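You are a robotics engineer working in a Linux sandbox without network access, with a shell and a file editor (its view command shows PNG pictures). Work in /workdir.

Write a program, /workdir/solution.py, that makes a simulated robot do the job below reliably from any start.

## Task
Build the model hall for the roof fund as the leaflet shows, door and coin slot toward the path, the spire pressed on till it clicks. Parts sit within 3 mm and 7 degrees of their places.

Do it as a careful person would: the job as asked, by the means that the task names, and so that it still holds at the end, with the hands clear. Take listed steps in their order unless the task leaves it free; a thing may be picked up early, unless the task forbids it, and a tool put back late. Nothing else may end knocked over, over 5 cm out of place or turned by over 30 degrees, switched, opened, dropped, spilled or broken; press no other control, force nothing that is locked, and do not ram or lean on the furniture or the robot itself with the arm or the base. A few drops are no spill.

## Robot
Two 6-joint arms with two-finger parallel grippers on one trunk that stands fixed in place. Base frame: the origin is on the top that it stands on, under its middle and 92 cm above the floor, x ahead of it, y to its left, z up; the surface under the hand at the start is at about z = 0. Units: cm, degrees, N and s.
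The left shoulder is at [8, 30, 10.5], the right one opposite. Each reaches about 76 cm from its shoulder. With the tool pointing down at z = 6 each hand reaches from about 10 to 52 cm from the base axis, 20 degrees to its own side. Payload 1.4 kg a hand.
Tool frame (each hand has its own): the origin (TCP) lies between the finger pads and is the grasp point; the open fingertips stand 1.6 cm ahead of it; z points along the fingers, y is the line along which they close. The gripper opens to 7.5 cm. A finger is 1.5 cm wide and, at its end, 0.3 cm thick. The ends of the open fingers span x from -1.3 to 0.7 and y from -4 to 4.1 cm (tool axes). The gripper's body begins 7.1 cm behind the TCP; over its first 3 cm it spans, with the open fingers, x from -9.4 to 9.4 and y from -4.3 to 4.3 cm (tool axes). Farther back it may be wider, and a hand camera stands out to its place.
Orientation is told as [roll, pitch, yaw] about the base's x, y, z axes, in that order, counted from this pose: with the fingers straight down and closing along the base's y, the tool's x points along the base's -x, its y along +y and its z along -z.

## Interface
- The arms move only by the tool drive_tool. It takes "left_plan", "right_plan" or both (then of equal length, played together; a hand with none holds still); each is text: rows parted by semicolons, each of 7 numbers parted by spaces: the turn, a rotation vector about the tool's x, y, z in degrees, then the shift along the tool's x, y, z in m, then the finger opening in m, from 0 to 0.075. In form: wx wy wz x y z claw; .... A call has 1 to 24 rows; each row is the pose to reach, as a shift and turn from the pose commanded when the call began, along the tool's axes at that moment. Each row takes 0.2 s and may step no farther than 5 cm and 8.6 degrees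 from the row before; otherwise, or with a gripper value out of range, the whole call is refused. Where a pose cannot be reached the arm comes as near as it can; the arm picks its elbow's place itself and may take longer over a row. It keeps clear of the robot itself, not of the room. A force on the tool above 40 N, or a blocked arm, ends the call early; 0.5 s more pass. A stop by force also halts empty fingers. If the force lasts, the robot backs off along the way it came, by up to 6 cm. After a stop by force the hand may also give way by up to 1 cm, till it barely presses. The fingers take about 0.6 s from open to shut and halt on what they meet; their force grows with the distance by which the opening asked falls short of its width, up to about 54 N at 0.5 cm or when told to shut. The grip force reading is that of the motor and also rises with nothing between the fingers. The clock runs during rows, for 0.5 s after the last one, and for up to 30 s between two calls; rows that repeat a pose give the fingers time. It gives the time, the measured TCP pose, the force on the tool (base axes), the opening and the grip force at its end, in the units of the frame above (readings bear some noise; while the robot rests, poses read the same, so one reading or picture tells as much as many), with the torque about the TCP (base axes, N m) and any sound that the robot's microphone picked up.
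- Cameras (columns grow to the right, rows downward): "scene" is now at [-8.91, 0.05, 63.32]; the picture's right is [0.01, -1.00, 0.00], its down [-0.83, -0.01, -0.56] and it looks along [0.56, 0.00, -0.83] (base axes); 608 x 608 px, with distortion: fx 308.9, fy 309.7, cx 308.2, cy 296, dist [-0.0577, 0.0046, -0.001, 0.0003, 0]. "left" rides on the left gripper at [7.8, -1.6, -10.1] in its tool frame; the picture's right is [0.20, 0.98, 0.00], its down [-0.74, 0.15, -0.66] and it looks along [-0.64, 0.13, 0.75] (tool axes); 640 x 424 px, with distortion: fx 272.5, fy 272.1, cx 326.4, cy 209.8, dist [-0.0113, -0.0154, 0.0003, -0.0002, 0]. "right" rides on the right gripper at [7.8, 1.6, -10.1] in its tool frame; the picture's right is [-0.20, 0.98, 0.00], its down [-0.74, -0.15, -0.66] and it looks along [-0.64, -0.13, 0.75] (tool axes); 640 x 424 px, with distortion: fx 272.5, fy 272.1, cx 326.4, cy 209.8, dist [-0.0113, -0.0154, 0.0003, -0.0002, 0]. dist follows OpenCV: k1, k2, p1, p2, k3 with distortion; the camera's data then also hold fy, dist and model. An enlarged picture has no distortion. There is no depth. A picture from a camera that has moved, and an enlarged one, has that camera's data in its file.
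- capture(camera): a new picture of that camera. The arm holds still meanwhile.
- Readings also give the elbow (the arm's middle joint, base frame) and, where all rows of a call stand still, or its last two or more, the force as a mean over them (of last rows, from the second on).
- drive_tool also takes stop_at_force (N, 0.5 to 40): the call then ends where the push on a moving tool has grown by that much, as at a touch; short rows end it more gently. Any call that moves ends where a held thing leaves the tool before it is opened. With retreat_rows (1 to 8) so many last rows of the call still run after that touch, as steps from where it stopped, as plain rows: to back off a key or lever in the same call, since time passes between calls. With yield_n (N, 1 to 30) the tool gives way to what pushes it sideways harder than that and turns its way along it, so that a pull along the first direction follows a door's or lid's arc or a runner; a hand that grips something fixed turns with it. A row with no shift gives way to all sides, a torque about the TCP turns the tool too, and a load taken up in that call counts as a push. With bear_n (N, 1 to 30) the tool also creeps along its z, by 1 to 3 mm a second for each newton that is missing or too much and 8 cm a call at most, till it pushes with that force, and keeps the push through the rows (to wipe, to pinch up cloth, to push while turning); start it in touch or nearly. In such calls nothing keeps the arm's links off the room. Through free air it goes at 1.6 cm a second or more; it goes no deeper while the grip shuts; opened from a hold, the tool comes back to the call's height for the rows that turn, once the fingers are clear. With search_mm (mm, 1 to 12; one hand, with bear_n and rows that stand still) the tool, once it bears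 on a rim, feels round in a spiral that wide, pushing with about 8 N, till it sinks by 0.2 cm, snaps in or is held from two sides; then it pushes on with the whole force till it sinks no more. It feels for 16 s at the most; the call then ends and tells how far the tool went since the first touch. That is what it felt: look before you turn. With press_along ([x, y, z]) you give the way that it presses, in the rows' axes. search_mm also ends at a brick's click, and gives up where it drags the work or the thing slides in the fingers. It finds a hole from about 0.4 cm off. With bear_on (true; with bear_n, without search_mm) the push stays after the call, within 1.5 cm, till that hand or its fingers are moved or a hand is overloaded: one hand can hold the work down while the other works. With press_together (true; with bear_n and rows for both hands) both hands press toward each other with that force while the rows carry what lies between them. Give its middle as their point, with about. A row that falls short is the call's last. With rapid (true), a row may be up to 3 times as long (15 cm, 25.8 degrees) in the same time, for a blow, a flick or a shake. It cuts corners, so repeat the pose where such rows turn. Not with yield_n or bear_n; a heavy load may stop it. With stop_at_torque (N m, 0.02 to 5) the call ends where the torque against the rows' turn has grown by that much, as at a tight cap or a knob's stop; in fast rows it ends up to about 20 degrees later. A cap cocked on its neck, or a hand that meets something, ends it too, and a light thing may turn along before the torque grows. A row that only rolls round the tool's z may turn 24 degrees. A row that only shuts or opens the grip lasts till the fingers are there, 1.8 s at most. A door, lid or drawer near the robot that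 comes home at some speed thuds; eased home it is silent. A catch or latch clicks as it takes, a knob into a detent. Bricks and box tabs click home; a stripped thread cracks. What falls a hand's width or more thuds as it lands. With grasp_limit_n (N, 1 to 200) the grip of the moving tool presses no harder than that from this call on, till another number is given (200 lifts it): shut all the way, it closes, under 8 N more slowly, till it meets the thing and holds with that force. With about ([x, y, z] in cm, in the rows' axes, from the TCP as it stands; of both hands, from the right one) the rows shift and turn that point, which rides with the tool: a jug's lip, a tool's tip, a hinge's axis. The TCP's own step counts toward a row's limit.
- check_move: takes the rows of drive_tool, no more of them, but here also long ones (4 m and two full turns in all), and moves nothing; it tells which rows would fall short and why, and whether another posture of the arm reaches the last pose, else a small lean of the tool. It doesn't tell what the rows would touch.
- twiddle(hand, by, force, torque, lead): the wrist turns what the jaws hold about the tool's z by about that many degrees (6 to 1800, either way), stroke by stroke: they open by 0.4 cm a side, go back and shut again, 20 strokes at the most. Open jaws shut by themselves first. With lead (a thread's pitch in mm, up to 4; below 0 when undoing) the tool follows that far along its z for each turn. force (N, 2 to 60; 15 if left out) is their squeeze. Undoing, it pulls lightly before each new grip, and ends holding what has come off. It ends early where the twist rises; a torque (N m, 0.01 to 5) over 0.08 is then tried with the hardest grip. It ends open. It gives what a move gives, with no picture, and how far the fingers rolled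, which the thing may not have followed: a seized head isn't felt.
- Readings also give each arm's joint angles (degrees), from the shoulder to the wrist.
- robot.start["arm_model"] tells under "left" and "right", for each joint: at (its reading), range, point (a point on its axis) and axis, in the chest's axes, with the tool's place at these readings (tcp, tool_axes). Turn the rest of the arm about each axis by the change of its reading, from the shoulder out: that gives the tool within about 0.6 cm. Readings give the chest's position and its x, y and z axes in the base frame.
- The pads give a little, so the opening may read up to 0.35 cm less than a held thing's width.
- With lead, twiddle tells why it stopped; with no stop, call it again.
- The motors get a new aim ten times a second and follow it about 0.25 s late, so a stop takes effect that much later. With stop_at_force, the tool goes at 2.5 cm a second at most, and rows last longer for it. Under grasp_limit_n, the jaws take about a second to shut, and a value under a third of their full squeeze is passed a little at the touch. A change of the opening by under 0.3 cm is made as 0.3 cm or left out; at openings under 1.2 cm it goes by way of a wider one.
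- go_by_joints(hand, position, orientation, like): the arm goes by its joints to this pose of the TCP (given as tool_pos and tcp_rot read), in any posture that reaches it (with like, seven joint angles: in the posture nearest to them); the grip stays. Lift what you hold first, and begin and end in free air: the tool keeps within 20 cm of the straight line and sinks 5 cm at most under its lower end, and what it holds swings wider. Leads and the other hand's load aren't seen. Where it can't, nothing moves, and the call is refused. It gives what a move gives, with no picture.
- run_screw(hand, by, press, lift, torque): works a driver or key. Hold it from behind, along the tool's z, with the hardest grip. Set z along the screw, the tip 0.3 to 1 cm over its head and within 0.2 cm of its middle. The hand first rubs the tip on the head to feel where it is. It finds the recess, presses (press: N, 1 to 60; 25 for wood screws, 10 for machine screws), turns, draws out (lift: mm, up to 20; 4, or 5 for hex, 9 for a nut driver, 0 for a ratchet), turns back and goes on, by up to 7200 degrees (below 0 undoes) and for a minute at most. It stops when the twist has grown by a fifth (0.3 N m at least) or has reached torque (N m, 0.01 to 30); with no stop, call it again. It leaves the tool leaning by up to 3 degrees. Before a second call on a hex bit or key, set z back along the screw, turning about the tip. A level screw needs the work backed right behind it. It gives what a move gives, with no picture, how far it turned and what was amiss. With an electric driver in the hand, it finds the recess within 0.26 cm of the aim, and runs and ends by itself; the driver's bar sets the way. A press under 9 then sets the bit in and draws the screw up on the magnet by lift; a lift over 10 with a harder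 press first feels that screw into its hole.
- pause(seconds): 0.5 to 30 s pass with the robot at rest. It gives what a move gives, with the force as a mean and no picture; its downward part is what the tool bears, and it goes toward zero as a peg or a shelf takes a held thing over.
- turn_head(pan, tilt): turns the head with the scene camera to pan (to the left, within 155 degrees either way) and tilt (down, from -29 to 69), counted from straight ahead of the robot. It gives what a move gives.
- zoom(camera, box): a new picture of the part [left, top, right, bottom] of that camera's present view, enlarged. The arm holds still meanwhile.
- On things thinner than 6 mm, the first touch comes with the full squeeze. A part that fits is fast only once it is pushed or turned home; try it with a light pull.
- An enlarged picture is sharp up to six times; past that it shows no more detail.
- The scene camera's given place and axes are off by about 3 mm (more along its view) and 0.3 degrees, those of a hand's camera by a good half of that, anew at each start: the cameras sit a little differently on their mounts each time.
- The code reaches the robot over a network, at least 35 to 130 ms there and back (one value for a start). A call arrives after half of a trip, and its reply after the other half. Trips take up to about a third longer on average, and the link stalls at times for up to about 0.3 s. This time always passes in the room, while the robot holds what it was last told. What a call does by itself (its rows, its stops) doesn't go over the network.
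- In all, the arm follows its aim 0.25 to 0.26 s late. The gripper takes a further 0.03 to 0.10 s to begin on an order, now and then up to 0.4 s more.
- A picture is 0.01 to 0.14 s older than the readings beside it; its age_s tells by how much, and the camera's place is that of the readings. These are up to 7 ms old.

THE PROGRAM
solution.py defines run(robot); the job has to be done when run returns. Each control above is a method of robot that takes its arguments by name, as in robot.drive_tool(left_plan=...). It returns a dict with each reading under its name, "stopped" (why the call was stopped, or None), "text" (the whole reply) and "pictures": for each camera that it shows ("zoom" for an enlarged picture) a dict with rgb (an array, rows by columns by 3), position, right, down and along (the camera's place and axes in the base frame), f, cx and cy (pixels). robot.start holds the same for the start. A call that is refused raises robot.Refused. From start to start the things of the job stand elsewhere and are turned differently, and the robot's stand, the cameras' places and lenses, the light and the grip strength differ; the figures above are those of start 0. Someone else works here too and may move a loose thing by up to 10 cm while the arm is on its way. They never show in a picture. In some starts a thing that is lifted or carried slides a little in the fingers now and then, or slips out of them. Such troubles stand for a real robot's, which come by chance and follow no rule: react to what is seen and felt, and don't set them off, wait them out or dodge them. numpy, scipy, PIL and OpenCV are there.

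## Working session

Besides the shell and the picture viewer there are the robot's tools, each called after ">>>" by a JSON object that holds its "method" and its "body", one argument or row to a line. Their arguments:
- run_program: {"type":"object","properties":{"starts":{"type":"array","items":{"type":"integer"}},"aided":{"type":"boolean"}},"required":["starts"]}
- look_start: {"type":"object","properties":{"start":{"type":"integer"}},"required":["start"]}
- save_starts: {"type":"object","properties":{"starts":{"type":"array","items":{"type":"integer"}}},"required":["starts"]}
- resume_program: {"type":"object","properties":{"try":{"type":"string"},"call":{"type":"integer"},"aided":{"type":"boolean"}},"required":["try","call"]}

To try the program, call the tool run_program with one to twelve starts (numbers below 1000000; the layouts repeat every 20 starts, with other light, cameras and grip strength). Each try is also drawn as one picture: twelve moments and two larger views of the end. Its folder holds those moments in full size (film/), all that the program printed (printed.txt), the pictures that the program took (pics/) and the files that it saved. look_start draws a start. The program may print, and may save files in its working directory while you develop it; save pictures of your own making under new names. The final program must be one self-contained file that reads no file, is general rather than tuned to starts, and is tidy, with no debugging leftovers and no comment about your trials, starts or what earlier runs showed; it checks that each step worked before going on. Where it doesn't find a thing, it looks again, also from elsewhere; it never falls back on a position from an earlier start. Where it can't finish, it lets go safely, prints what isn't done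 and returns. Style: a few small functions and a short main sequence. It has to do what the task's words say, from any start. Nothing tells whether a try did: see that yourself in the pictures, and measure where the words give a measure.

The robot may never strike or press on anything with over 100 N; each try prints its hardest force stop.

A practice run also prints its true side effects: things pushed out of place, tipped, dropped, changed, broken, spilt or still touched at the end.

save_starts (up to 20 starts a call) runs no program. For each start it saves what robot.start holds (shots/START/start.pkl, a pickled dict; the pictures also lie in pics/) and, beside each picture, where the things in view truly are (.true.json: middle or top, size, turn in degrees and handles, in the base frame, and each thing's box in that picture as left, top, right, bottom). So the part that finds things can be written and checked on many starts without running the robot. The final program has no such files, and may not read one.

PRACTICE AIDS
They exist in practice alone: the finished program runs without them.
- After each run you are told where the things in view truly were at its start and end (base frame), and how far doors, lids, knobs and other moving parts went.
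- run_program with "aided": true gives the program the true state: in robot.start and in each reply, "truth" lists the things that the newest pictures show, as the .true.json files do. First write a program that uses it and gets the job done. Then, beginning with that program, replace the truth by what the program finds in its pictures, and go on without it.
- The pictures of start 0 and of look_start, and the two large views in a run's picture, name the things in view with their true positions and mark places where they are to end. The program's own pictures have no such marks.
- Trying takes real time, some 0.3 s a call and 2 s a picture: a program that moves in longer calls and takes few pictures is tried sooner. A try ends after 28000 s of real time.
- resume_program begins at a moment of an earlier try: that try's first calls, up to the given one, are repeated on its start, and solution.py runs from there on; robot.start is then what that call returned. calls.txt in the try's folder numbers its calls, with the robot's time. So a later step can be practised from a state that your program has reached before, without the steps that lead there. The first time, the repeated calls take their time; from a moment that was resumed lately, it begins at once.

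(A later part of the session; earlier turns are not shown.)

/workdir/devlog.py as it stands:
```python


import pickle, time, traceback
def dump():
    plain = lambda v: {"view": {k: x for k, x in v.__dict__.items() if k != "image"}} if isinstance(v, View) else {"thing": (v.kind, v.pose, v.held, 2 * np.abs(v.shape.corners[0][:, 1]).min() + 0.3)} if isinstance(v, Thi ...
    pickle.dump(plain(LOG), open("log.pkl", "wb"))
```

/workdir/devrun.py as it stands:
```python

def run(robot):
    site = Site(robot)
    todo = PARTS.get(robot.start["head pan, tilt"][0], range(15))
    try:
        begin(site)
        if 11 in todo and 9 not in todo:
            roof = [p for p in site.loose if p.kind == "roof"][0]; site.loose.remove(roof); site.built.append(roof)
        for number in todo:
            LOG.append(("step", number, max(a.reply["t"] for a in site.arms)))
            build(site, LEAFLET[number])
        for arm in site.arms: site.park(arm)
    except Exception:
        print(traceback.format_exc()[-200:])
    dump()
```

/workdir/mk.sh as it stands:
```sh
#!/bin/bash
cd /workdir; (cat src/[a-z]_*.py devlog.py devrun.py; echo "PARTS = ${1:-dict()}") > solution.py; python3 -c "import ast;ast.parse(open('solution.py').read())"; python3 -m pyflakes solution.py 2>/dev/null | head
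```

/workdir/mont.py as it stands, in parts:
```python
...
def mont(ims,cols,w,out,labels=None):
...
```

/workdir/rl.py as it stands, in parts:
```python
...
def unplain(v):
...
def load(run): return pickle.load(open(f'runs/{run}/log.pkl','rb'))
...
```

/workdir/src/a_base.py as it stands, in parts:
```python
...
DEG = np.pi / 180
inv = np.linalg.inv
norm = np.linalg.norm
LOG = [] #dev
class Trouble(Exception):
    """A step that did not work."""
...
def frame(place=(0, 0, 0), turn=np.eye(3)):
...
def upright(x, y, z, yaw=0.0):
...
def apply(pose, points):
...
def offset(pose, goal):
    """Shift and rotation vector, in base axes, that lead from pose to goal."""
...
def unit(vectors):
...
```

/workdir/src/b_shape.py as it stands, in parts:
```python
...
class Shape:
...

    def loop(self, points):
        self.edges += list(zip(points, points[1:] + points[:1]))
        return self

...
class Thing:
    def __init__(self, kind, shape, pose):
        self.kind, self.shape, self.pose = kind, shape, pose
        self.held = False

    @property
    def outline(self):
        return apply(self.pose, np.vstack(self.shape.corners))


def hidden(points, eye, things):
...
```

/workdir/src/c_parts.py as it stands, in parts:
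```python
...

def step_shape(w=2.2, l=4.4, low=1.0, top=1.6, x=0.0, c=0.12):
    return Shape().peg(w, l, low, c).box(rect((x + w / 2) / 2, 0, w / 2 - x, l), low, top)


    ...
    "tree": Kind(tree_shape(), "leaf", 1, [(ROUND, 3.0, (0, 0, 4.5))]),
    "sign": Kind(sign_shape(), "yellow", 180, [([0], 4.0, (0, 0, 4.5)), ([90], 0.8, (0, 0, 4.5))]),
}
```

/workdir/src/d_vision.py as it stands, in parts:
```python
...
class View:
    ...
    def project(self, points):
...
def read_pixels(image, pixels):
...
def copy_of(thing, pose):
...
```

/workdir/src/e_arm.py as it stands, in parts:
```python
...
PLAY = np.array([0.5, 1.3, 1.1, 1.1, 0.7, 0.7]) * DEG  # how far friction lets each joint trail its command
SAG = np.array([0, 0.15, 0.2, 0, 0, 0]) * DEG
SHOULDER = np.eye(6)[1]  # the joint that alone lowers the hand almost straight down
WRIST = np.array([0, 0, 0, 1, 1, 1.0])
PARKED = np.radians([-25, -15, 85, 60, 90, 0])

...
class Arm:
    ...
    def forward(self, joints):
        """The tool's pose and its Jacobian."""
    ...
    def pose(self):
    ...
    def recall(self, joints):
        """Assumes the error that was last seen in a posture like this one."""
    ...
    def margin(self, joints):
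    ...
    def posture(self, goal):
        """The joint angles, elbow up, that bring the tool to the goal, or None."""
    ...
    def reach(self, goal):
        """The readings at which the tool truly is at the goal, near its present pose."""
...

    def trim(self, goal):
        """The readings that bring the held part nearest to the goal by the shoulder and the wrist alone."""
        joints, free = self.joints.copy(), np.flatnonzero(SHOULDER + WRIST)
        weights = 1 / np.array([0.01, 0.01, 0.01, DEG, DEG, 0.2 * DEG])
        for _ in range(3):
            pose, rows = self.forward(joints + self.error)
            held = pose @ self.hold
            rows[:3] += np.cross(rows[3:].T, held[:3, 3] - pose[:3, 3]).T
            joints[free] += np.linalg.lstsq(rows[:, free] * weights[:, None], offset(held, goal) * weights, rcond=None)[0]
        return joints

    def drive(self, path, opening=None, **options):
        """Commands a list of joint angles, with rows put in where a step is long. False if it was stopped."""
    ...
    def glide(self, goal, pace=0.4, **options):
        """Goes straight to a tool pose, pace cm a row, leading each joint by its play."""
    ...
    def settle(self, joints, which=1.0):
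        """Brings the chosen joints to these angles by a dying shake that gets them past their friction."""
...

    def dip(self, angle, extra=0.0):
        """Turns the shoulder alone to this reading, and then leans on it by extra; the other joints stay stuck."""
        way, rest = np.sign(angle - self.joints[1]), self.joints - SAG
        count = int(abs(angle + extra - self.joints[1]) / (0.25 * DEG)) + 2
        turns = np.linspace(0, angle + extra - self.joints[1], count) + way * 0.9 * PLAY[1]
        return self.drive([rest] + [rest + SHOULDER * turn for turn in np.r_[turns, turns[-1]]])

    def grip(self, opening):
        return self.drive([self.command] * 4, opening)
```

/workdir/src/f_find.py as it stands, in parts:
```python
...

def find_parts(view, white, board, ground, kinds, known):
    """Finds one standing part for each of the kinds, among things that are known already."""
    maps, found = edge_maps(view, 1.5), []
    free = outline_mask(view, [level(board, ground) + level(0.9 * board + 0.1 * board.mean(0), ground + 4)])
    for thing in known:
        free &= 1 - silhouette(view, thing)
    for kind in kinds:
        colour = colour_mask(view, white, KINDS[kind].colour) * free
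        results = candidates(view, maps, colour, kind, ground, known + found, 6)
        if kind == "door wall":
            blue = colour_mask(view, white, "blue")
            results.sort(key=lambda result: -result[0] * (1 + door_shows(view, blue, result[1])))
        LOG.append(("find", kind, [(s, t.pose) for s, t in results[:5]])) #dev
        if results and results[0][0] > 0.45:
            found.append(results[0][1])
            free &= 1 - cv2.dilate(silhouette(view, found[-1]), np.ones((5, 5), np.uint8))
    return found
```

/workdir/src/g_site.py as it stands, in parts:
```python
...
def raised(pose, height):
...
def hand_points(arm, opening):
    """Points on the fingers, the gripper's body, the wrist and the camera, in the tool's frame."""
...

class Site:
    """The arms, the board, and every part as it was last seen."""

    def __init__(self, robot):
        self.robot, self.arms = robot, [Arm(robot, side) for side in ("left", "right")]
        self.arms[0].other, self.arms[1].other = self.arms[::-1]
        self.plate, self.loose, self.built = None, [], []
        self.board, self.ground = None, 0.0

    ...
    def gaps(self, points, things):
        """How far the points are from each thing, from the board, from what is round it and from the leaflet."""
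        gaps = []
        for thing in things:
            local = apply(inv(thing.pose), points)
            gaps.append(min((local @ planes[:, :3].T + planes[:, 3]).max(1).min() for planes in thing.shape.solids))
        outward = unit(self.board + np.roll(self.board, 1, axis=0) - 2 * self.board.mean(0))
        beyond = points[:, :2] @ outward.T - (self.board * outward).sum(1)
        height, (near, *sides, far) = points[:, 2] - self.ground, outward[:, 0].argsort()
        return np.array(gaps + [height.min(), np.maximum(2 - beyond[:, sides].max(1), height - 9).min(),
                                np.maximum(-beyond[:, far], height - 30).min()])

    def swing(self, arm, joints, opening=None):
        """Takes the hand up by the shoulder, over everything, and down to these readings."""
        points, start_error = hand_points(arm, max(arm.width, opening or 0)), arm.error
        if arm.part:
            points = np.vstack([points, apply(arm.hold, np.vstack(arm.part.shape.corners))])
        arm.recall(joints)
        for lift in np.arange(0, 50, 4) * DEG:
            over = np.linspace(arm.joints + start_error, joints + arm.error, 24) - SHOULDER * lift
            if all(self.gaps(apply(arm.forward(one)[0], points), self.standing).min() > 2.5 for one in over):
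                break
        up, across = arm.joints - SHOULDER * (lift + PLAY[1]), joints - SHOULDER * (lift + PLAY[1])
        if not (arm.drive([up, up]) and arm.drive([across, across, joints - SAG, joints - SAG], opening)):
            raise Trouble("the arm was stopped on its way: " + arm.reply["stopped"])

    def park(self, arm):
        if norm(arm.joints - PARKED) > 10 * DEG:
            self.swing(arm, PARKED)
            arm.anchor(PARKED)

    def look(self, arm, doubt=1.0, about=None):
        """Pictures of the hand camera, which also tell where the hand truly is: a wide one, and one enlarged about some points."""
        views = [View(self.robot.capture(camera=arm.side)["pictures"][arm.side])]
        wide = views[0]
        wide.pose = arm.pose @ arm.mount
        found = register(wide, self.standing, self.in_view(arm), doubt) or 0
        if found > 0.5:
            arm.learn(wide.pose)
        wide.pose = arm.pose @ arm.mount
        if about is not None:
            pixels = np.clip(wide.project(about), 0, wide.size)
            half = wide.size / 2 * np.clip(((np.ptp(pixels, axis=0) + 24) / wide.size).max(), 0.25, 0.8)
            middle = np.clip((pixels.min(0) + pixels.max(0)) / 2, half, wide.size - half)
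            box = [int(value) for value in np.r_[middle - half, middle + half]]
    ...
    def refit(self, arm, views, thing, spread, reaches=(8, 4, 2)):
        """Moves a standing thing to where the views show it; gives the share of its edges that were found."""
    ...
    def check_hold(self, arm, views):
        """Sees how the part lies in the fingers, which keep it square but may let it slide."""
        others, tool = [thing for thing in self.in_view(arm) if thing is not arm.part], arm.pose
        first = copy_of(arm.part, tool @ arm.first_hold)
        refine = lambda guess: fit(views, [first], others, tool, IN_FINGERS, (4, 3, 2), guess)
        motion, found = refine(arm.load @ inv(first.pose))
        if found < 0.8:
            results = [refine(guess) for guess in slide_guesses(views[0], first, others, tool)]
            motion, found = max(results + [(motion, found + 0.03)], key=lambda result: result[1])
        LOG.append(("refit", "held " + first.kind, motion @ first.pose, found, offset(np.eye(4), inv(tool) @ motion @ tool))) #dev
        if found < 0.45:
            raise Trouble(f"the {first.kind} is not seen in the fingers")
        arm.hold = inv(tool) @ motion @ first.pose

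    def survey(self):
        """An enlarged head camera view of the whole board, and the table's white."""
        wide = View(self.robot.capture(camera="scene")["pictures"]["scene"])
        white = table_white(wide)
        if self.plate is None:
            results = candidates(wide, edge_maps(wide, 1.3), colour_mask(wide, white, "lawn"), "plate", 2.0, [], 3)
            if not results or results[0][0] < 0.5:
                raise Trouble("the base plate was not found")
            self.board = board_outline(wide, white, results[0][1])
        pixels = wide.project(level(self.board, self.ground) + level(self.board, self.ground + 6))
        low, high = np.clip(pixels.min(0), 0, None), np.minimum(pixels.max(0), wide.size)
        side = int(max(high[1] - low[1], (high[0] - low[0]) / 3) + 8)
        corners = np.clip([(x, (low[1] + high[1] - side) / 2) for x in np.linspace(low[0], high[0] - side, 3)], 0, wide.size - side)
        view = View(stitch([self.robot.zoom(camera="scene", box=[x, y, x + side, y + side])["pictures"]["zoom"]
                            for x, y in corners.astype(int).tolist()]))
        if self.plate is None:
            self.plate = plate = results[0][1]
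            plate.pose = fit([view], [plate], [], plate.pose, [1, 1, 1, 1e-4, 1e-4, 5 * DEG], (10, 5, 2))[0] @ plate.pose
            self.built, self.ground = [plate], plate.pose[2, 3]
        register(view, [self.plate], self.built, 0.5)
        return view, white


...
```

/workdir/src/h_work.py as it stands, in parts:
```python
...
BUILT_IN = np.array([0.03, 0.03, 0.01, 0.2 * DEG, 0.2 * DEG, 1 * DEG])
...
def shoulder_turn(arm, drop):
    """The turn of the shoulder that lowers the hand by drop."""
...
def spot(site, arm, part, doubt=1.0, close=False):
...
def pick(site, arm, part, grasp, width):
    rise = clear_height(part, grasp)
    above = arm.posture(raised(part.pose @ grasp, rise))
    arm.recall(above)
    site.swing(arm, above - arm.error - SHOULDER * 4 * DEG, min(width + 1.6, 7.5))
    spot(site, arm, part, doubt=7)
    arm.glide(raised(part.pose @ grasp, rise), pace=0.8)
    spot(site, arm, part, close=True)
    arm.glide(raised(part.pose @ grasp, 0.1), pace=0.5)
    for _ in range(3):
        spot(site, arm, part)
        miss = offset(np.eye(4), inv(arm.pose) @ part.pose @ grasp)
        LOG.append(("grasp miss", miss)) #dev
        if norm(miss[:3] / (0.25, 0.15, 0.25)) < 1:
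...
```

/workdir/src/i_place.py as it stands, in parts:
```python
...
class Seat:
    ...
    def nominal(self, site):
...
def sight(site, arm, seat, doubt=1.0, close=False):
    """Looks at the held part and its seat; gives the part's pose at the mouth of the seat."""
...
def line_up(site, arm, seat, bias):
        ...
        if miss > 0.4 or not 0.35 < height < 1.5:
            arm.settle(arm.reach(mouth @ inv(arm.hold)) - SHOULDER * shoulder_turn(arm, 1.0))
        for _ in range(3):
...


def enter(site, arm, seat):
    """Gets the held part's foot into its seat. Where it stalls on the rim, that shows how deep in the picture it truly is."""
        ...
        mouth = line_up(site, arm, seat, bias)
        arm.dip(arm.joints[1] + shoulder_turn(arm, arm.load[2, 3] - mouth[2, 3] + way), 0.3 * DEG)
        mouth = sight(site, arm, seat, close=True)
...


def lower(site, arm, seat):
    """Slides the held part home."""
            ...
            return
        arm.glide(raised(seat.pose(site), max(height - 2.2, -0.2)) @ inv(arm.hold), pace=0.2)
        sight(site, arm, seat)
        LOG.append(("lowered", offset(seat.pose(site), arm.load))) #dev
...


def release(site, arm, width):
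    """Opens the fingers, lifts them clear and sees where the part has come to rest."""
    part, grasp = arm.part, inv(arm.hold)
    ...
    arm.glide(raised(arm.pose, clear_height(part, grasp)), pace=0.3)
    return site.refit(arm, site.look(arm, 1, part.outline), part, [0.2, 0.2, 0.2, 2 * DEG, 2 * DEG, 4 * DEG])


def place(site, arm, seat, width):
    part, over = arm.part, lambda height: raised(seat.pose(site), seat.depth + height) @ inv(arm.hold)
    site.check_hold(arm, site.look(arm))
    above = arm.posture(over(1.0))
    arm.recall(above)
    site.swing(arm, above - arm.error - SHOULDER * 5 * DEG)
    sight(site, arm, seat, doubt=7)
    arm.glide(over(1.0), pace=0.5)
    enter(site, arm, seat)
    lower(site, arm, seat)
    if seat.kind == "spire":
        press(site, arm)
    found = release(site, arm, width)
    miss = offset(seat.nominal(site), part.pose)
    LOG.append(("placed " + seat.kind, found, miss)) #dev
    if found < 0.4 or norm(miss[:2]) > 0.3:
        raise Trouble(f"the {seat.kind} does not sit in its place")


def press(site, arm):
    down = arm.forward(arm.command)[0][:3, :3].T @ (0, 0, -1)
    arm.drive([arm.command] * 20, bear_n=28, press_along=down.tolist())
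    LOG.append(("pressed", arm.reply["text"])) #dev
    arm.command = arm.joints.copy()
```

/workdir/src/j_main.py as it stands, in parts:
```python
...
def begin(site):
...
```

```bash
cd /workdir; python3 - <<'E'
from rl import *
L=load('012_start11')
for i,e in enumerate(L):
    if e[0]=='drive' and e[6]:
        for j in range(i-3,i+1):
            if L[j][0]=='drive': print(j,(L[j][2][0]/DEG).round(),(L[j][2][-1]/DEG).round(),(L[j][3]/DEG).round(),L[j][6])
        print(e[7][:900]); break
import json,glob
for t in json.load(open(glob.glob('shots/0/pics/*scene*.true.json')[0]))['things']: print({k:v for k,v in t.items() if k!='box'})
E
python3 sm.py 012 0f 1f 6f 9f | cut -c1-150
```

```text
39 [ 13.  15.  92.  75. 126. 103.] [ 13.  -4.  92.  75. 126. 103.] [ 13.  -4.  91.  75. 126. 104.] None
40 [ 16.  -1.  86.  75. 125.  99.] [ 55.  52.  23.  77. 119.  46.] [ 54.  33.  18.  81. 120.  47.] stopped in row 20 (left hand): the arm was blocked (forearm on something outside); the commanded pose is now the measured one
t: 43.4
left_tool_pos: [37.72, -4.91, 35.09]
left_tcp_rot: [-29.1, -48.7, 19.6]
left_contact_force: [-3.8, 5.4, 8.8]
left_torque: [0.2, 0.08, 0.02]
left_width: 1.5
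left_grip_force: 56.1
left_joint angles: [54.4, 32.5, 0.0, 18.2, 81.0, 119.8, 47.0]
left_elbow: [15.41, 16.92, 32.79]
right_tool_pos: [34.4, -43.09, 31.34]
right_tcp_rot: [0.8, -49.6, -25.8]
right_contact_force: [0.3, -0.3, -0.1]
right_torque: [0.02, 0.02, -0.01]
right_width: 7.49
right_grip_force: 0.0
right_joint angles: [-25.0, -15.3, 0.0, 84.5, 61.2, 89.8, 0.6]
right_elbow: [1.5, -27.88, 35.99]
left joints allow a turn about the tool's z of: [0.0, -70.0]
the left forearm leant on something, up to 47 N
chest position: [-0.01, 0.02, 10.51]
chest axes: [[1.0, 0.0003, 0.0001], [-0.0003, 1.0, -0.0002], [-0.0001, 0.0002, 1.0]]
head pan, tilt: [-0.1, 55.1]
hardest press of base, trunk or arm so far: 46 N
stops so far: 1
stopped in
{'name': 'corner post', 'centre': [23.8, -9.8, 6.0], 'size': [1.8, 1.8, 8.0], 'yaw': -90.0, 'tilt': 0, 'foot_top_z': [2.0, 10.0]}
{'name': 'corner post', 'centre': [23.8, -15.3, 6.0], 'size': [1.8, 1.8, 8.0], 'yaw': -90.0, 'tilt': 0, 'foot_top_z': [2.0, 10.0]}
{'name': 'corner post', 'centre': [29.3, -9.8, 6.0], 'size': [1.8, 1.8, 8.0], 'yaw': -90.0, 'tilt': 0, 'foot_top_z': [2.0, 10.0]}
{'name': 'corner post', 'centre': [29.3, -15.3, 6.0], 'size': [1.8, 1.8, 8.0], 'yaw': -90.0, 'tilt': 0, 'foot_top_z': [2.0, 10.0]}
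{'name': 'door wall', 'centre': [23.8, 25.2, 5.3], 'size': [10.1, 0.8, 6.5], 'yaw': -90.0, 'tilt': 3, 'foot_top_z': [2.0, 8.5]}
{'name': 'long window wall', 'centre': [29.8, 25.2, 5.3], 'size': [10.1, 0.5, 6.5], 'yaw': -90.0, 'tilt': 0, 'foot_top_z': [2.0, 8.5]}
{'name': 'short window wall', 'centre': [35.8, 21.2, 5.3], 'size': [6.3, 0.5, 6.5], 'yaw': -90.0, 'tilt': 0, 'foot_top_z': [2.0, 8.5]}
{'name': 'short window wall', 'centre': [35.8, 30.7, 5.3], 'size': [6.3, 0.5, 6.5], 'yaw': -90.0, 'tilt': 0, 'foot_top_z': [2.0, 8.5]}
{'name': 'model roof', 'centre': [44.3, -15.3, 5.2], 'size': [15.0, 11.2, 6.4], 'yaw': -90.0, 'tilt': 0, 'foot_top_z': [2.0, 8.4]}
{'name': 'bell tower', 'centre': [45.8, 31.2, 4.4], 'size': [2.6, 2.6, 4.7], 'yaw': -90.0, 'tilt': 0, 'foot_top_z': [2.0, 6.7]}
{'name': 'chimney', 'centre': [45.8, 19.2, 3.8], 'size': [1.6, 1.6, 3.6], 'yaw': -90.0, 'tilt': 0, 'foot_top_z': [2.0, 5.6]}
{'name': 'door step', 'centre': [45.8, 11.2, 2.8], 'size': [4.4, 2.2, 1.6], 'yaw': -90.0, 'tilt': 0, 'foot_top_z': [2.0, 3.6]}
{'name': 'lawn sign', 'centre': [23.8, -21.8, 4.7], 'size': [4.0, 0.8, 5.3], 'yaw': -90.0, 'tilt': 0, 'foot_top_z': [2.0, 7.3]}
{'name': 'model tree', 'centre': [30.3, -21.8, 5.6], 'size': [3.0, 3.0, 7.1], 'yaw': -90.0, 'tilt': 0, 'foot_top_z': [2.0, 9.1]}
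{'name': 'spire', 'centre': [45.8, 25.2, 4.0], 'size': [3.2, 3.2, 4.0], 'yaw': -90.0, 'tilt': 0, 'foot_top_z': [2.0, 6.0]}
{'name': 'dinner bun', 'centre': [49.0, -34.5, 2.2], 'corners': [[45.6, -36.3, 2.2], [51.2, -37.4, 1.3], [51.9, -31.8, 2.5], [46.5, -31.8, 2.7]], 'top_z': 4.4}
== 012_start0
16 STEP 0 t=4
46   held post 0.95 [-0.   -0.13  0.01 -0.01 -0.02 -0.35] gm [-0.07 -0.12  0.07]
62   entered [ 0.01 -0.03 -0.32 -1.29  0.71  0.05] settles 3
66   lowered [-0.04 -0.02  0.01 -0.41  0.33 -0.29]
73   placed post 0.97 [-0.03  0.02  0.04 -0.01  0.15  0.26]
98   held post 0.90 [-0.03 -0.14 -0.01 -0.88 -0.   -0.08] gm [0.02 0.02 0.03]
113   entered [ 0.   -0.03 -0.36 -0.7   1.33 -0.13] settles 2
117   lowered [-0.   -0.04  0.01 -0.22  0.71 -0.13]
124   placed post 0.97 [ 0.04 -0.    0.07 -0.05 -0.32  0.37]
125 STEP 1 t=122
152   held post 0.93 [ 0.   -0.07 -0.01 -0.25  0.22  0.08] gm [ 0.1   0.06 -0.02]
176   entered [ 0.01  0.   -0.73  1.29  1.91 -0.16] settles 4
180   lowered [ 0.02  0.    0.01  0.25  0.03 -0.06]
187   placed post 0.93 [ 0.02  0.08  0.06  0.47  0.   -0.12]
188 STEP 6 t=186
220   held long wall 0.92 [-0.27 -0.06  0.16  0.05  0.49 -0.14] gm [ 0.06 -0.   -0.07]
252   entered [-0.03  0.01 -0.85  2.65  2.4  -0.14] settles 6
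256   lowered [-0.07  0.15  3.17  1.07  0.49 -0.03]
260   lowered [ 0.04  0.26  0.74 -1.78  0.18 -0.13]
264   lowered [ 0.1   0.06  0.23  1.63 -0.38  0.39]
268   lowered [ 0.08  0.06 -0.07 -1.03 -0.4   0.04]
275   placed long wall 0.82 [ 0.19  0.13 -0.09 -1.34 -1.17 -0.55]
== 012_start1
16 STEP 2 t=4
41   held post 0.94 [-0.01  0.02  0.01 -0.08  0.19 -0.31] gm [-0.05  0.01  0.12]
65   entered [-0.03  0.02 -0.79 -1.3   2.46 -0.14] settles 5
69   lowered [ 0.02  0.02  0.01  0.33  0.2  -0.18]
76   placed post 0.96 [ 0.01 -0.01 -0.04 -0.27  0.16  0.37]
77 STEP 3 t=70
102   held post 0.94 [-0.03  0.01  0.01 -0.42  0.14 -0.21] gm [-0.04  0.09  0.02]
118   entered [-0.02  0.   -0.61 -1.68  1.43 -0.04] settles 3
122   lowered [ 0.02  0.02  0.05 -0.11  0.4  -0.27]
129   placed post 0.96 [-0.01 -0.01  0.   -0.68  0.25  0.39]
130 STEP 7 t=122
142   TROUBLE the door wall is not where it was
175   held door wall 0.91 [ 0.01  0.03  0.14 -0.01 -0.38  0.26] gm [0.05 0.05 0.12]
230   entered [-0.05  0.   -0.78  1.72  0.64 -0.27] settles 11
234   lowered [ 0.02 -0.05  3.23  1.53  0.5   0.09]
238   lowered [ 0.02  0.04  0.75  0.96  0.13 -0.06]
242   lowered [-0.12  0.01  0.15 -0.53  0.37 -0.1 ]
246   lowered [-0.13  0.    0.19 -0.74  0.37 -0.11]
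253   placed door wall 0.82 [-0.1   0.11  0.22 -0.36  0.23 -0.31]
== 012_start6
16 STEP 0 t=4
46   held post 0.91 [ 0.03 -0.1  -0.06 -0.67  0.04 -0.33] gm [-0.04  0.04  0.15]
71   entered [ 0.04 -0.05 -0.05 -0.24  0.12  0.07] settles 5
101   entered [-0.   -0.02 -0.33 -0.49 -0.23  0.03] settles 11
105   lowered [ 0.04 -0.   -0.01 -0.15  0.58 -0.34]
112   placed post 0.96 [ 0.03  0.01  0.05 -0.16  0.04  0.22]
149   held post 0.89 [-0.22 -0.11  0.12 -0.33 -0.25 -0.12] gm [0.19 0.2  0.21]
165   entered [ 0.04 -0.03 -0.27 -0.92  1.08  0.12] settles 4
184   entered [ 0.14 -0.03  0.02  0.15 -0.04  0.06] settles 6
214   entered [-0.04  0.02 -0.05  0.03  0.14 -0.01] settles 12
224   entered [-0.03  0.01 -0.06 -0.01  0.17 -0.03] settles 12
234   entered [-0.01 -0.03 -0.48 -0.47  0.41 -0.06] settles 12
238   lowered [-0.22  0.06  0.08  0.26  1.36 -0.07]
242   lowered [-0.32  0.06  0.11  0.46  1.2   0.02]
249   placed post 0.90 [-0.14  0.03 -0.02  0.26  1.39  1.41]
250 STEP 2 t=245
275   held post 0.93 [ 0.01 -0.09 -0.03 -0.46  0.04 -0.32] gm [-0.08 -0.02 -0.05]
300   entered [-0.03  0.02 -0.61 -1.2   0.93 -0.11] settles 5
304   lowered [ 0.01  0.02  0.03 -0.08  0.04 -0.37]
311   placed post 0.94 [ 0.01 -0.03  0.02 -0.48  0.03  0.46]
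312 STEP 5 t=304
341   held short wall 0.95 [-0.02  0.08  0.07  0.14 -0.17 -0.01] gm [-0.16  0.05  0.04]
371   entered [-0.04 -0.   -0.61  2.1   1.81 -0.  ] settles 4
375   lowered [-0.19  0.06  3.49  0.43  1.45  0.2 ]
379   lowered [-0.14  0.02  1.08 -0.02  0.23  0.05]
383   lowered [-0.13 -0.03  0.12 -0.18  0.31 -0.11]
387   lowered [-0.09 -0.03  0.12 -0.19  0.03 -0.11]
394   placed short wall 0.85 [-0.   -0.02  0.19 -0.19 -0.56 -0.98]
== 012_start9
16 STEP 1 t=4
46   held post 0.96 [-0.08  0.14  0.06  0.23  0.1   0.01] gm [ 0.01 -0.05 -0.1 ]
72   entered [-0.    0.   -0.71  1.75  2.49  0.11] settles 6
76   lowered [ 0.02  0.03  0.04 -0.07 -0.06 -0.16]
83   placed post 0.94 [-0.01  0.04  0.05  0.36 -0.16 -0.41]
84 STEP 3 t=88
114   held post 0.96 [-0.04  0.15  0.02  0.77  0.49  0.41] gm [ 0.06 -0.02  0.11]
130   entered [-0.04 -0.01 -0.76  2.49  2.94 -0.13] settles 3
134   lowered [-0.02  0.01  0.04 -0.33 -0.58  0.57]
141   placed post 0.94 [-0.04 -0.05  0.06 -0.71 -0.53 -0.37]
142 STEP 4 t=145
170   held short wall 0.94 [ 0.16  0.11  0.27 -0.07 -0.09 -0.03] gm [-0.07  0.03  0.1 ]
178   entered [ 0.08  0.01 -0.85  2.17  2.6   0.01] settles 1
182   lowered [ 0.03  0.02  3.82  0.28 -0.35  0.15]
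186   lowered [ 0.11 -0.02  1.7   0.04 -1.03 -0.05]
190   lowered [ 0.11 -0.06  0.37 -0.02 -0.63 -0.09]
194   lowered [ 0.08 -0.06  0.39 -0.11 -0.39 -0.05]
201   placed short wall 0.88 [-0.    0.02  0.18 -0.18 -0.98 -0.58]
```

```bash
cd /workdir; python3 - <<'E'
def sub(f,a,b):
    s=open(f).read(); assert s.count(a)==1,(f,a,s.count(a)); open(f,'w').write(s.replace(a,b))
def between(f,a,b,new):
    s=open(f).read(); i=s.index(a); j=s.index(b,i) if b else len(s); open(f,'w').write(s[:i]+new+s[j:])
sub('src/c_parts.py','low=1.0, top=1.6, x=0.0, c=0.12','low=1.05, top=1.6, x=-0.05, c=0.17')
sub('src/c_parts.py','"yellow", 180,','"yellow", 360,')
between('src/g_site.py','        return np.array(gaps + [height.min()','    def park(','''        return np.array(gaps + [height.min(), np.maximum(2 - beyond[:, sides].max(1), height - 9).min(),
                                (0.5 * height - 0.87 * beyond[:, far]).min()])

    def headroom(self, arm, points, joints, gap):
        """The lift of the shoulder from which on the points of the hand keep this gap from everything."""
        for lift in np.arange(40, -1, -2) * DEG:
            lifted = apply(arm.forward(joints - SHOULDER * lift)[0], points)
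            near = [thing for thing in self.standing if thing.outline[:, 2].max() > lifted[:, 2].min() - gap]
            if self.gaps(lifted, near).min() < gap:
                return lift + 2 * DEG
        return 0.0

    def swing(self, arm, joints, opening=None, short=0.0):
        """Takes the hand over everything to these true joint angles; its shoulder stops short, the more where room is scarce."""
        points, start = hand_points(arm, max(arm.width, opening or 0)), arm.joints + arm.error
        if arm.part:
            points = np.vstack([points, apply(arm.hold, arm.part.shape.outline)])
        arm.recall(joints)
        lifts = np.array([self.headroom(arm, points, one, 2.5) for one in np.linspace(start, joints, 15)])
        lifts = np.max([np.r_[lifts[1:], 0], lifts, np.r_[0, lifts[:-1]]], axis=0)
        path = list(np.linspace(arm.joints, joints - arm.error, 15) - np.outer(lifts + PLAY[1], SHOULDER))
        end = joints - arm.error - SAG - SHOULDER * max(short, self.headroom(arm, points, joints, 1.1))
        if not (arm.drive([path[0]] * 2) and arm.drive(path[1:] + [path[-1], end, end], opening)):
            raise Trouble("the arm was stopped on its way: " + arm.reply["stopped"])

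    def approach(self, arm, goal, opening=None):
        """Swings to a pose a little above and behind the goal."""
        joints = arm.posture(frame(goal[:3, 2] * (-2, -2, 0)) @ goal)
        if joints is None or arm.margin(joints) < 1:
            joints = arm.posture(goal)
        if joints is None or arm.margin(joints) < 0:
            raise Trouble("a pose is out of reach")
        self.swing(arm, joints, opening, 4 * DEG)

''')
sub('src/g_site.py','if norm(arm.joints - PARKED) > 10 * DEG:\n            self.swing','if norm(arm.joints - PARKED) > 10 * DEG:\n            self.swing')
between('src/g_site.py','        LOG.append(("refit", "held "','    def survey(','''        LOG.append(("refit", "held " + first.kind, motion @ first.pose, found, offset(np.eye(4), inv(tool) @ motion @ tool))) #dev
        if found < 0.45:
            raise Trouble(f"the {first.kind} is not seen in the fingers")
        arm.hold = inv(tool) @ trust_depth(motion, first, views[0].pose[:3, 3]) @ first.pose

''')
sub('src/g_site.py','class Site:','''def trust_depth(motion, part, eye):
    """The motion, with no more of it along the line of sight than goes with a slide that shows across it."""
    middle = part.outline.mean(0)
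    ray, shift = unit(middle - eye), apply(motion, middle) - middle
    slide = norm(np.cross(shift, ray)) + 2 * norm(offset(np.eye(4), motion)[3:])
    allowed = 0.06 + 2 * max(slide - 0.2, 0)
    return frame(ray * (np.clip(shift @ ray, -allowed, allowed) - shift @ ray)) @ motion


class Site:''')
sub('src/b_shape.py','''    def loop(self, points):''','''    @property
    def outline(self):
        return np.vstack(self.corners)

    def loop(self, points):''')
import glob
for f in glob.glob('src/*.py'):
    s=open(f).read()
    import re
    s=re.sub(r'np\.vstack\(((?:\w+\.)*shape)\.corners\)',r'\1.outline',s); open(f,'w').write(s)
between('src/e_arm.py','    def dip(','    def grip(','''    def dip(self, angle, extra=0.0):
        """Turns the shoulder alone to this reading; the other joints stay stuck. Then it leans on by
        extra, with a tremor that lets the wrist give way to a guiding edge."""
        way, rest = np.sign(angle - self.joints[1]), self.joints - np.where(WRIST, self.sag, SAG)
        count = int(abs(angle - self.joints[1]) / (0.25 * DEG)) + 2
        turns = np.linspace(0, angle - self.joints[1], count) + way * 0.9 * PLAY[1]
        path = [rest] + [rest + SHOULDER * turn for turn in turns]
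        for row in range(9 if extra else 0):
            tremor = 0.7 * PLAY * WRIST * (-1) ** ((row + np.arange(6)) // 2)
            path.append(rest + SHOULDER * (turns[-1] + extra * min(1, row / 4)) + tremor)
        return self.drive(path + [rest + SHOULDER * (turns[-1] + extra)])

    def push(self, force):
        """Moves the command toward where the motors press straight down with this force."""
        wrench = np.r_[self.force + (0, 0, -force), self.reply[f"{self.side}_torque"]] * (0.01, 0.01, 0.01, 1, 1, 1)
        step = self.forward(self.joints)[1].T @ wrench / STIFFNESS
        return self.drive(np.linspace(self.command, self.command + step, 4)[[1, 2, 3, 3, 3]])

''')
sub('src/e_arm.py','PARKED =','STIFFNESS = np.array([120, 120, 120, 40, 40, 40.0])  # N m a radian, at the most\nPARKED =')
sub('src/e_arm.py','    def trim(','''    def over(self, goal, height):
        """The pose from which the shoulder alone lowers the hand by that height to the goal."""
        joints = self.reach(goal) + self.error
        return self.forward(joints + SHOULDER * height / self.forward(joints)[1][2, 1])[0]

    def trim(''')
between('src/h_work.py','    above = arm.posture','    spot(site, arm, part, doubt=7)','''    site.approach(arm, raised(part.pose @ grasp, rise), min(width + 1.6, 7.5))
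''')
sub('src/i_place.py','arm.settle(arm.reach(mouth @ inv(arm.hold)) - SHOULDER * shoulder_turn(arm, 1.0))','arm.settle(arm.reach(arm.over(mouth @ inv(arm.hold), 1.0)))')
sub('src/i_place.py','+ way), 0.3 * DEG)','+ way), 0.5 * DEG)')
sub('src/i_place.py','''pace=0.2)
        sight(site, arm, seat)''','''pace=0.2)
        site.look(arm)''')
between('src/i_place.py','def place(',None,'''def place(site, arm, seat, width):
    part = arm.part
    site.check_hold(arm, site.look(arm))
    site.approach(arm, raised(seat.pose(site), seat.depth + 1) @ inv(arm.hold))
    mouth = sight(site, arm, seat, doubt=7)
    if arm.load[2, 3] > mouth[2, 3] + 4.5:
        arm.glide(frame(arm.pose[:3, 2] * (-1, -1, 0)) @ raised(mouth, 3) @ inv(arm.hold), pace=0.6)
        mouth = sight(site, arm, seat)
    arm.glide(arm.over(mouth @ inv(arm.hold), 1.0), pace=0.5)
    enter(site, arm, seat)
    lower(site, arm, seat)
    if seat.kind == "spire":
        press(site, arm)
    views = release(site, arm, width)
    found = site.refit(arm, views, part, [0.2, 0.2, 0.2, 2 * DEG, 2 * DEG, 4 * DEG])
    miss = offset(seat.nominal(site), part.pose)
    LOG.append(("placed " + seat.kind, found, miss)) #dev
    if found < 0.4 or norm(miss[:2]) > 0.3 and seat.depth:
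        raise Trouble(f"the {seat.kind} does not sit in its place")
    if seat.depth:
        part.pose = seat.pose(site)
        site.refit(arm, views, part, BUILT_IN, (5, 3, 2))


def press(site, arm):
    for force in (6, 10, 14, 18, 22, 26, 30, 30, 30, 32, 32):
        arm.push(force)
        LOG.append(("pressed", arm.reply["text"], force, arm.command, arm.joints, arm.force, arm.reply[arm.side + "_torque"], list(arm.reply))) #dev
        if "click" in arm.reply["text"]:
            break
    site.look(arm, 1, arm.part.outline) #dev
    arm.drive(np.linspace(arm.command, arm.joints - SAG, 5))
''')
sub('src/i_place.py','    return site.refit(arm, site.look(arm, 1, part.outline), part, [0.2, 0.2, 0.2, 2 * DEG, 2 * DEG, 4 * DEG])','    return site.look(arm, 1, part.outline)')
sub('src/i_place.py','lifts them clear and sees where the part has come to rest.','lifts them clear and looks at the part.')
sub('src/f_find.py','''        LOG.append(("find"''','''        if kind == "sign":
            results.sort(key=lambda result: -result[0] * (1 + print_shows(view, result[1])))
        LOG.append(("find"''')
sub('src/f_find.py','def find_parts(','''def print_shows(view, sign):
    """Above zero if the sign's front is turned to the camera and bears print, below zero if it is so turned and bare."""
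    face = apply(sign.pose, [(-0.4, y, z) for y in np.linspace(-1.5, 1.5, 30) for z in np.linspace(3.7, 4.9, 8)])
    shade = read_pixels(view.image, view.project(face))[:, 0]
    LOG.append(("print", shade.std() / shade.mean())) #dev
    return (sign.pose[:3, 0] @ (sign.pose[:3, 3] - view.pose[:3, 3]) > 0) * np.sign(shade.std() / shade.mean() - 0.025) / 2


def find_parts(''')
sub('devrun.py','if 11 in todo and 9 not in todo:','if (10 in todo or 11 in todo) and 9 not in todo:')
sub('devrun.py','        begin(site)\n','''        begin(site)
        if 14 in todo:
            robot.turn_head(pan=0, tilt=5); robot.capture(camera="scene"); robot.turn_head(pan=0, tilt=55)
''')
E
./mk.sh; cat tfind.py; ls runs
```

```text
from dev import *
import dev
ims=[]
for st in (1,4,9,11):
    P=pickle.load(open(f'runs/008_start{st}/log.pkl','rb')); v=View(P[0]); w=table_white(v); t=time.time()
    r=candidates(v,edge_maps(v,1.3),colour_mask(v,w,'lawn'),'plate',2.0,[],3); s,plate=r[0]
    board=board_outline(v,w,plate); print(st,round(s,2),plate.pose[:3,3],board.round(1).ravel())
    m=View(stitch(P[1:4]))
    mv,f=fit([m],[plate],[],plate.pose,[1,1,1,.5*DEG,.5*DEG,5*DEG],(10,5,2)); plate.pose=mv@plate.pose
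    print(f,plate.pose[:3,3],plate.pose[:3,2]/DEG)
    dev.DEBUG=D=[]
    kinds=['roof','door wall','long wall','short wall','short wall']+['post']*4+['tower','step','chimney','spire','tree','sign']
    F=find_parts(m,w,board,plate.pose[2,3],kinds,[plate])
    for k,r in D: print(' %-10s'%k,' '.join('%.2f(%.1f,%.1f,%.0f)'%(s,*o.pose[:2,3],np.arctan2(o.pose[1,0],o.pose[0,0])/DEG) for s,o in r[:5]))
    print(time.time()-t)
    ims.append(overlay(m,F+[plate],F+[plate],1))
mont([ims[0],ims[3]],1,1400,'pics/m.png')
002_start1
003_start6
004_start6
005_start0
006_start7
007_start0
008_start1
008_start11
008_start4
008_start9
009_start0
010_start0
010_start2
010_start6
010_start7
010_start8
011_start0
011_start1
011_start4
011_start9
012_start0
012_start1
012_start11
012_start2
012_start6
012_start9
```

```bash
cd /workdir; cat > t3.py <<'E'
from rl import *
import dev
ims=[]
for run in ('012_start0','012_start1','012_start11','012_start2','012_start6','012_start9'):
    L=load(run); e=unplain([e for e in L if e[0]=='survey'][0]); v,T=e[1],e[2]
    s=[t for t in T if t.kind=='sign'][0]
    out=[]
    for yaw in (0,180):
        t=copy_of(s,s.pose@upright(0,0,0,yaw)); r=print_shows(v,t); out.append((r,round(float(LOG[-1][1]),3)))
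    print(run,out)
    u=v.project(s.pose[:3,3]+(0,0,4)).astype(int); ims.append(cv2.resize(v.rgb[u[1]-50:u[1]+50,u[0]-50:u[0]+50,::-1],None,fx=3,fy=3,interpolation=cv2.INTER_CUBIC))
mont(ims,6,300,'pics/m.png')
E
python3 t3.py
```

```text
012_start0 [(np.float32(0.0), 0.186), (np.float32(0.5), 0.173)]
012_start1 [(np.float32(0.0), 0.164), (np.float32(0.5), 0.234)]
012_start11 [(np.float32(0.5), 0.16), (np.float32(0.0), 0.082)]
012_start2 [(np.float32(0.5), 0.197), (np.float32(0.0), 0.166)]
012_start6 [(np.float32(0.0), 0.176), (np.float32(0.5), 0.19)]
012_start9 [(np.float32(0.5), 0.203), (np.float32(0.0), 0.071)]
```

View /workdir/pics/m.png

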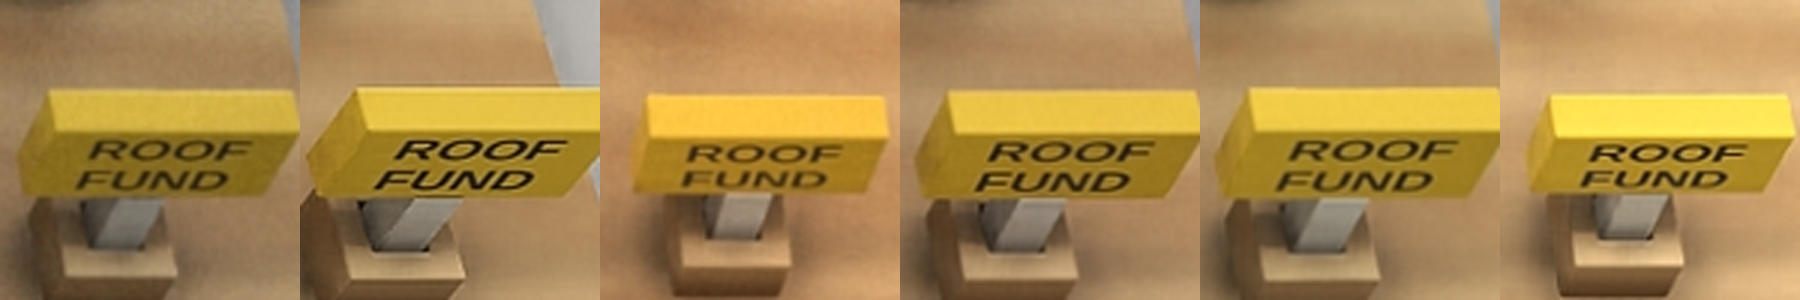

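```bash
cd /workdir; python3 - <<'E'
def sub(f,a,b):
    s=open(f).read(); assert s.count(a)==1,(f,a,s.count(a)); open(f,'w').write(s.replace(a,b))
sub('src/f_find.py','- 0.025) / 2','- 0.08) / 2')
sub('src/f_find.py','''        if kind == "sign":
''','''        if kind == "sign":
            results += [(score, copy_of(sign, sign.pose @ upright(0, 0, 0, 180))) for score, sign in results]
''')
E
cat > ed.py <<'E'
def sub(f,a,b):
    f='/workdir/src/'+f if f[1]=='_' else f
    s=open(f).read(); assert s.count(a)==1,(f,a,s.count(a)); open(f,'w').write(s.replace(a,b))
def between(f,a,b,new):
    f='/workdir/src/'+f if f[1]=='_' else f
    s=open(f).read(); i=s.index(a); j=s.index(b,i) if b else len(s); open(f,'w').write(s[:i]+new+s[j:])
E
./mk.sh "{0.4:(8,),10.4:(11,12),-11.1:(10,14),6.0:(13,14),12.8:(11,12),22.0:(14,8),14.8:(13,10)}"
```

```text
(no output)
```

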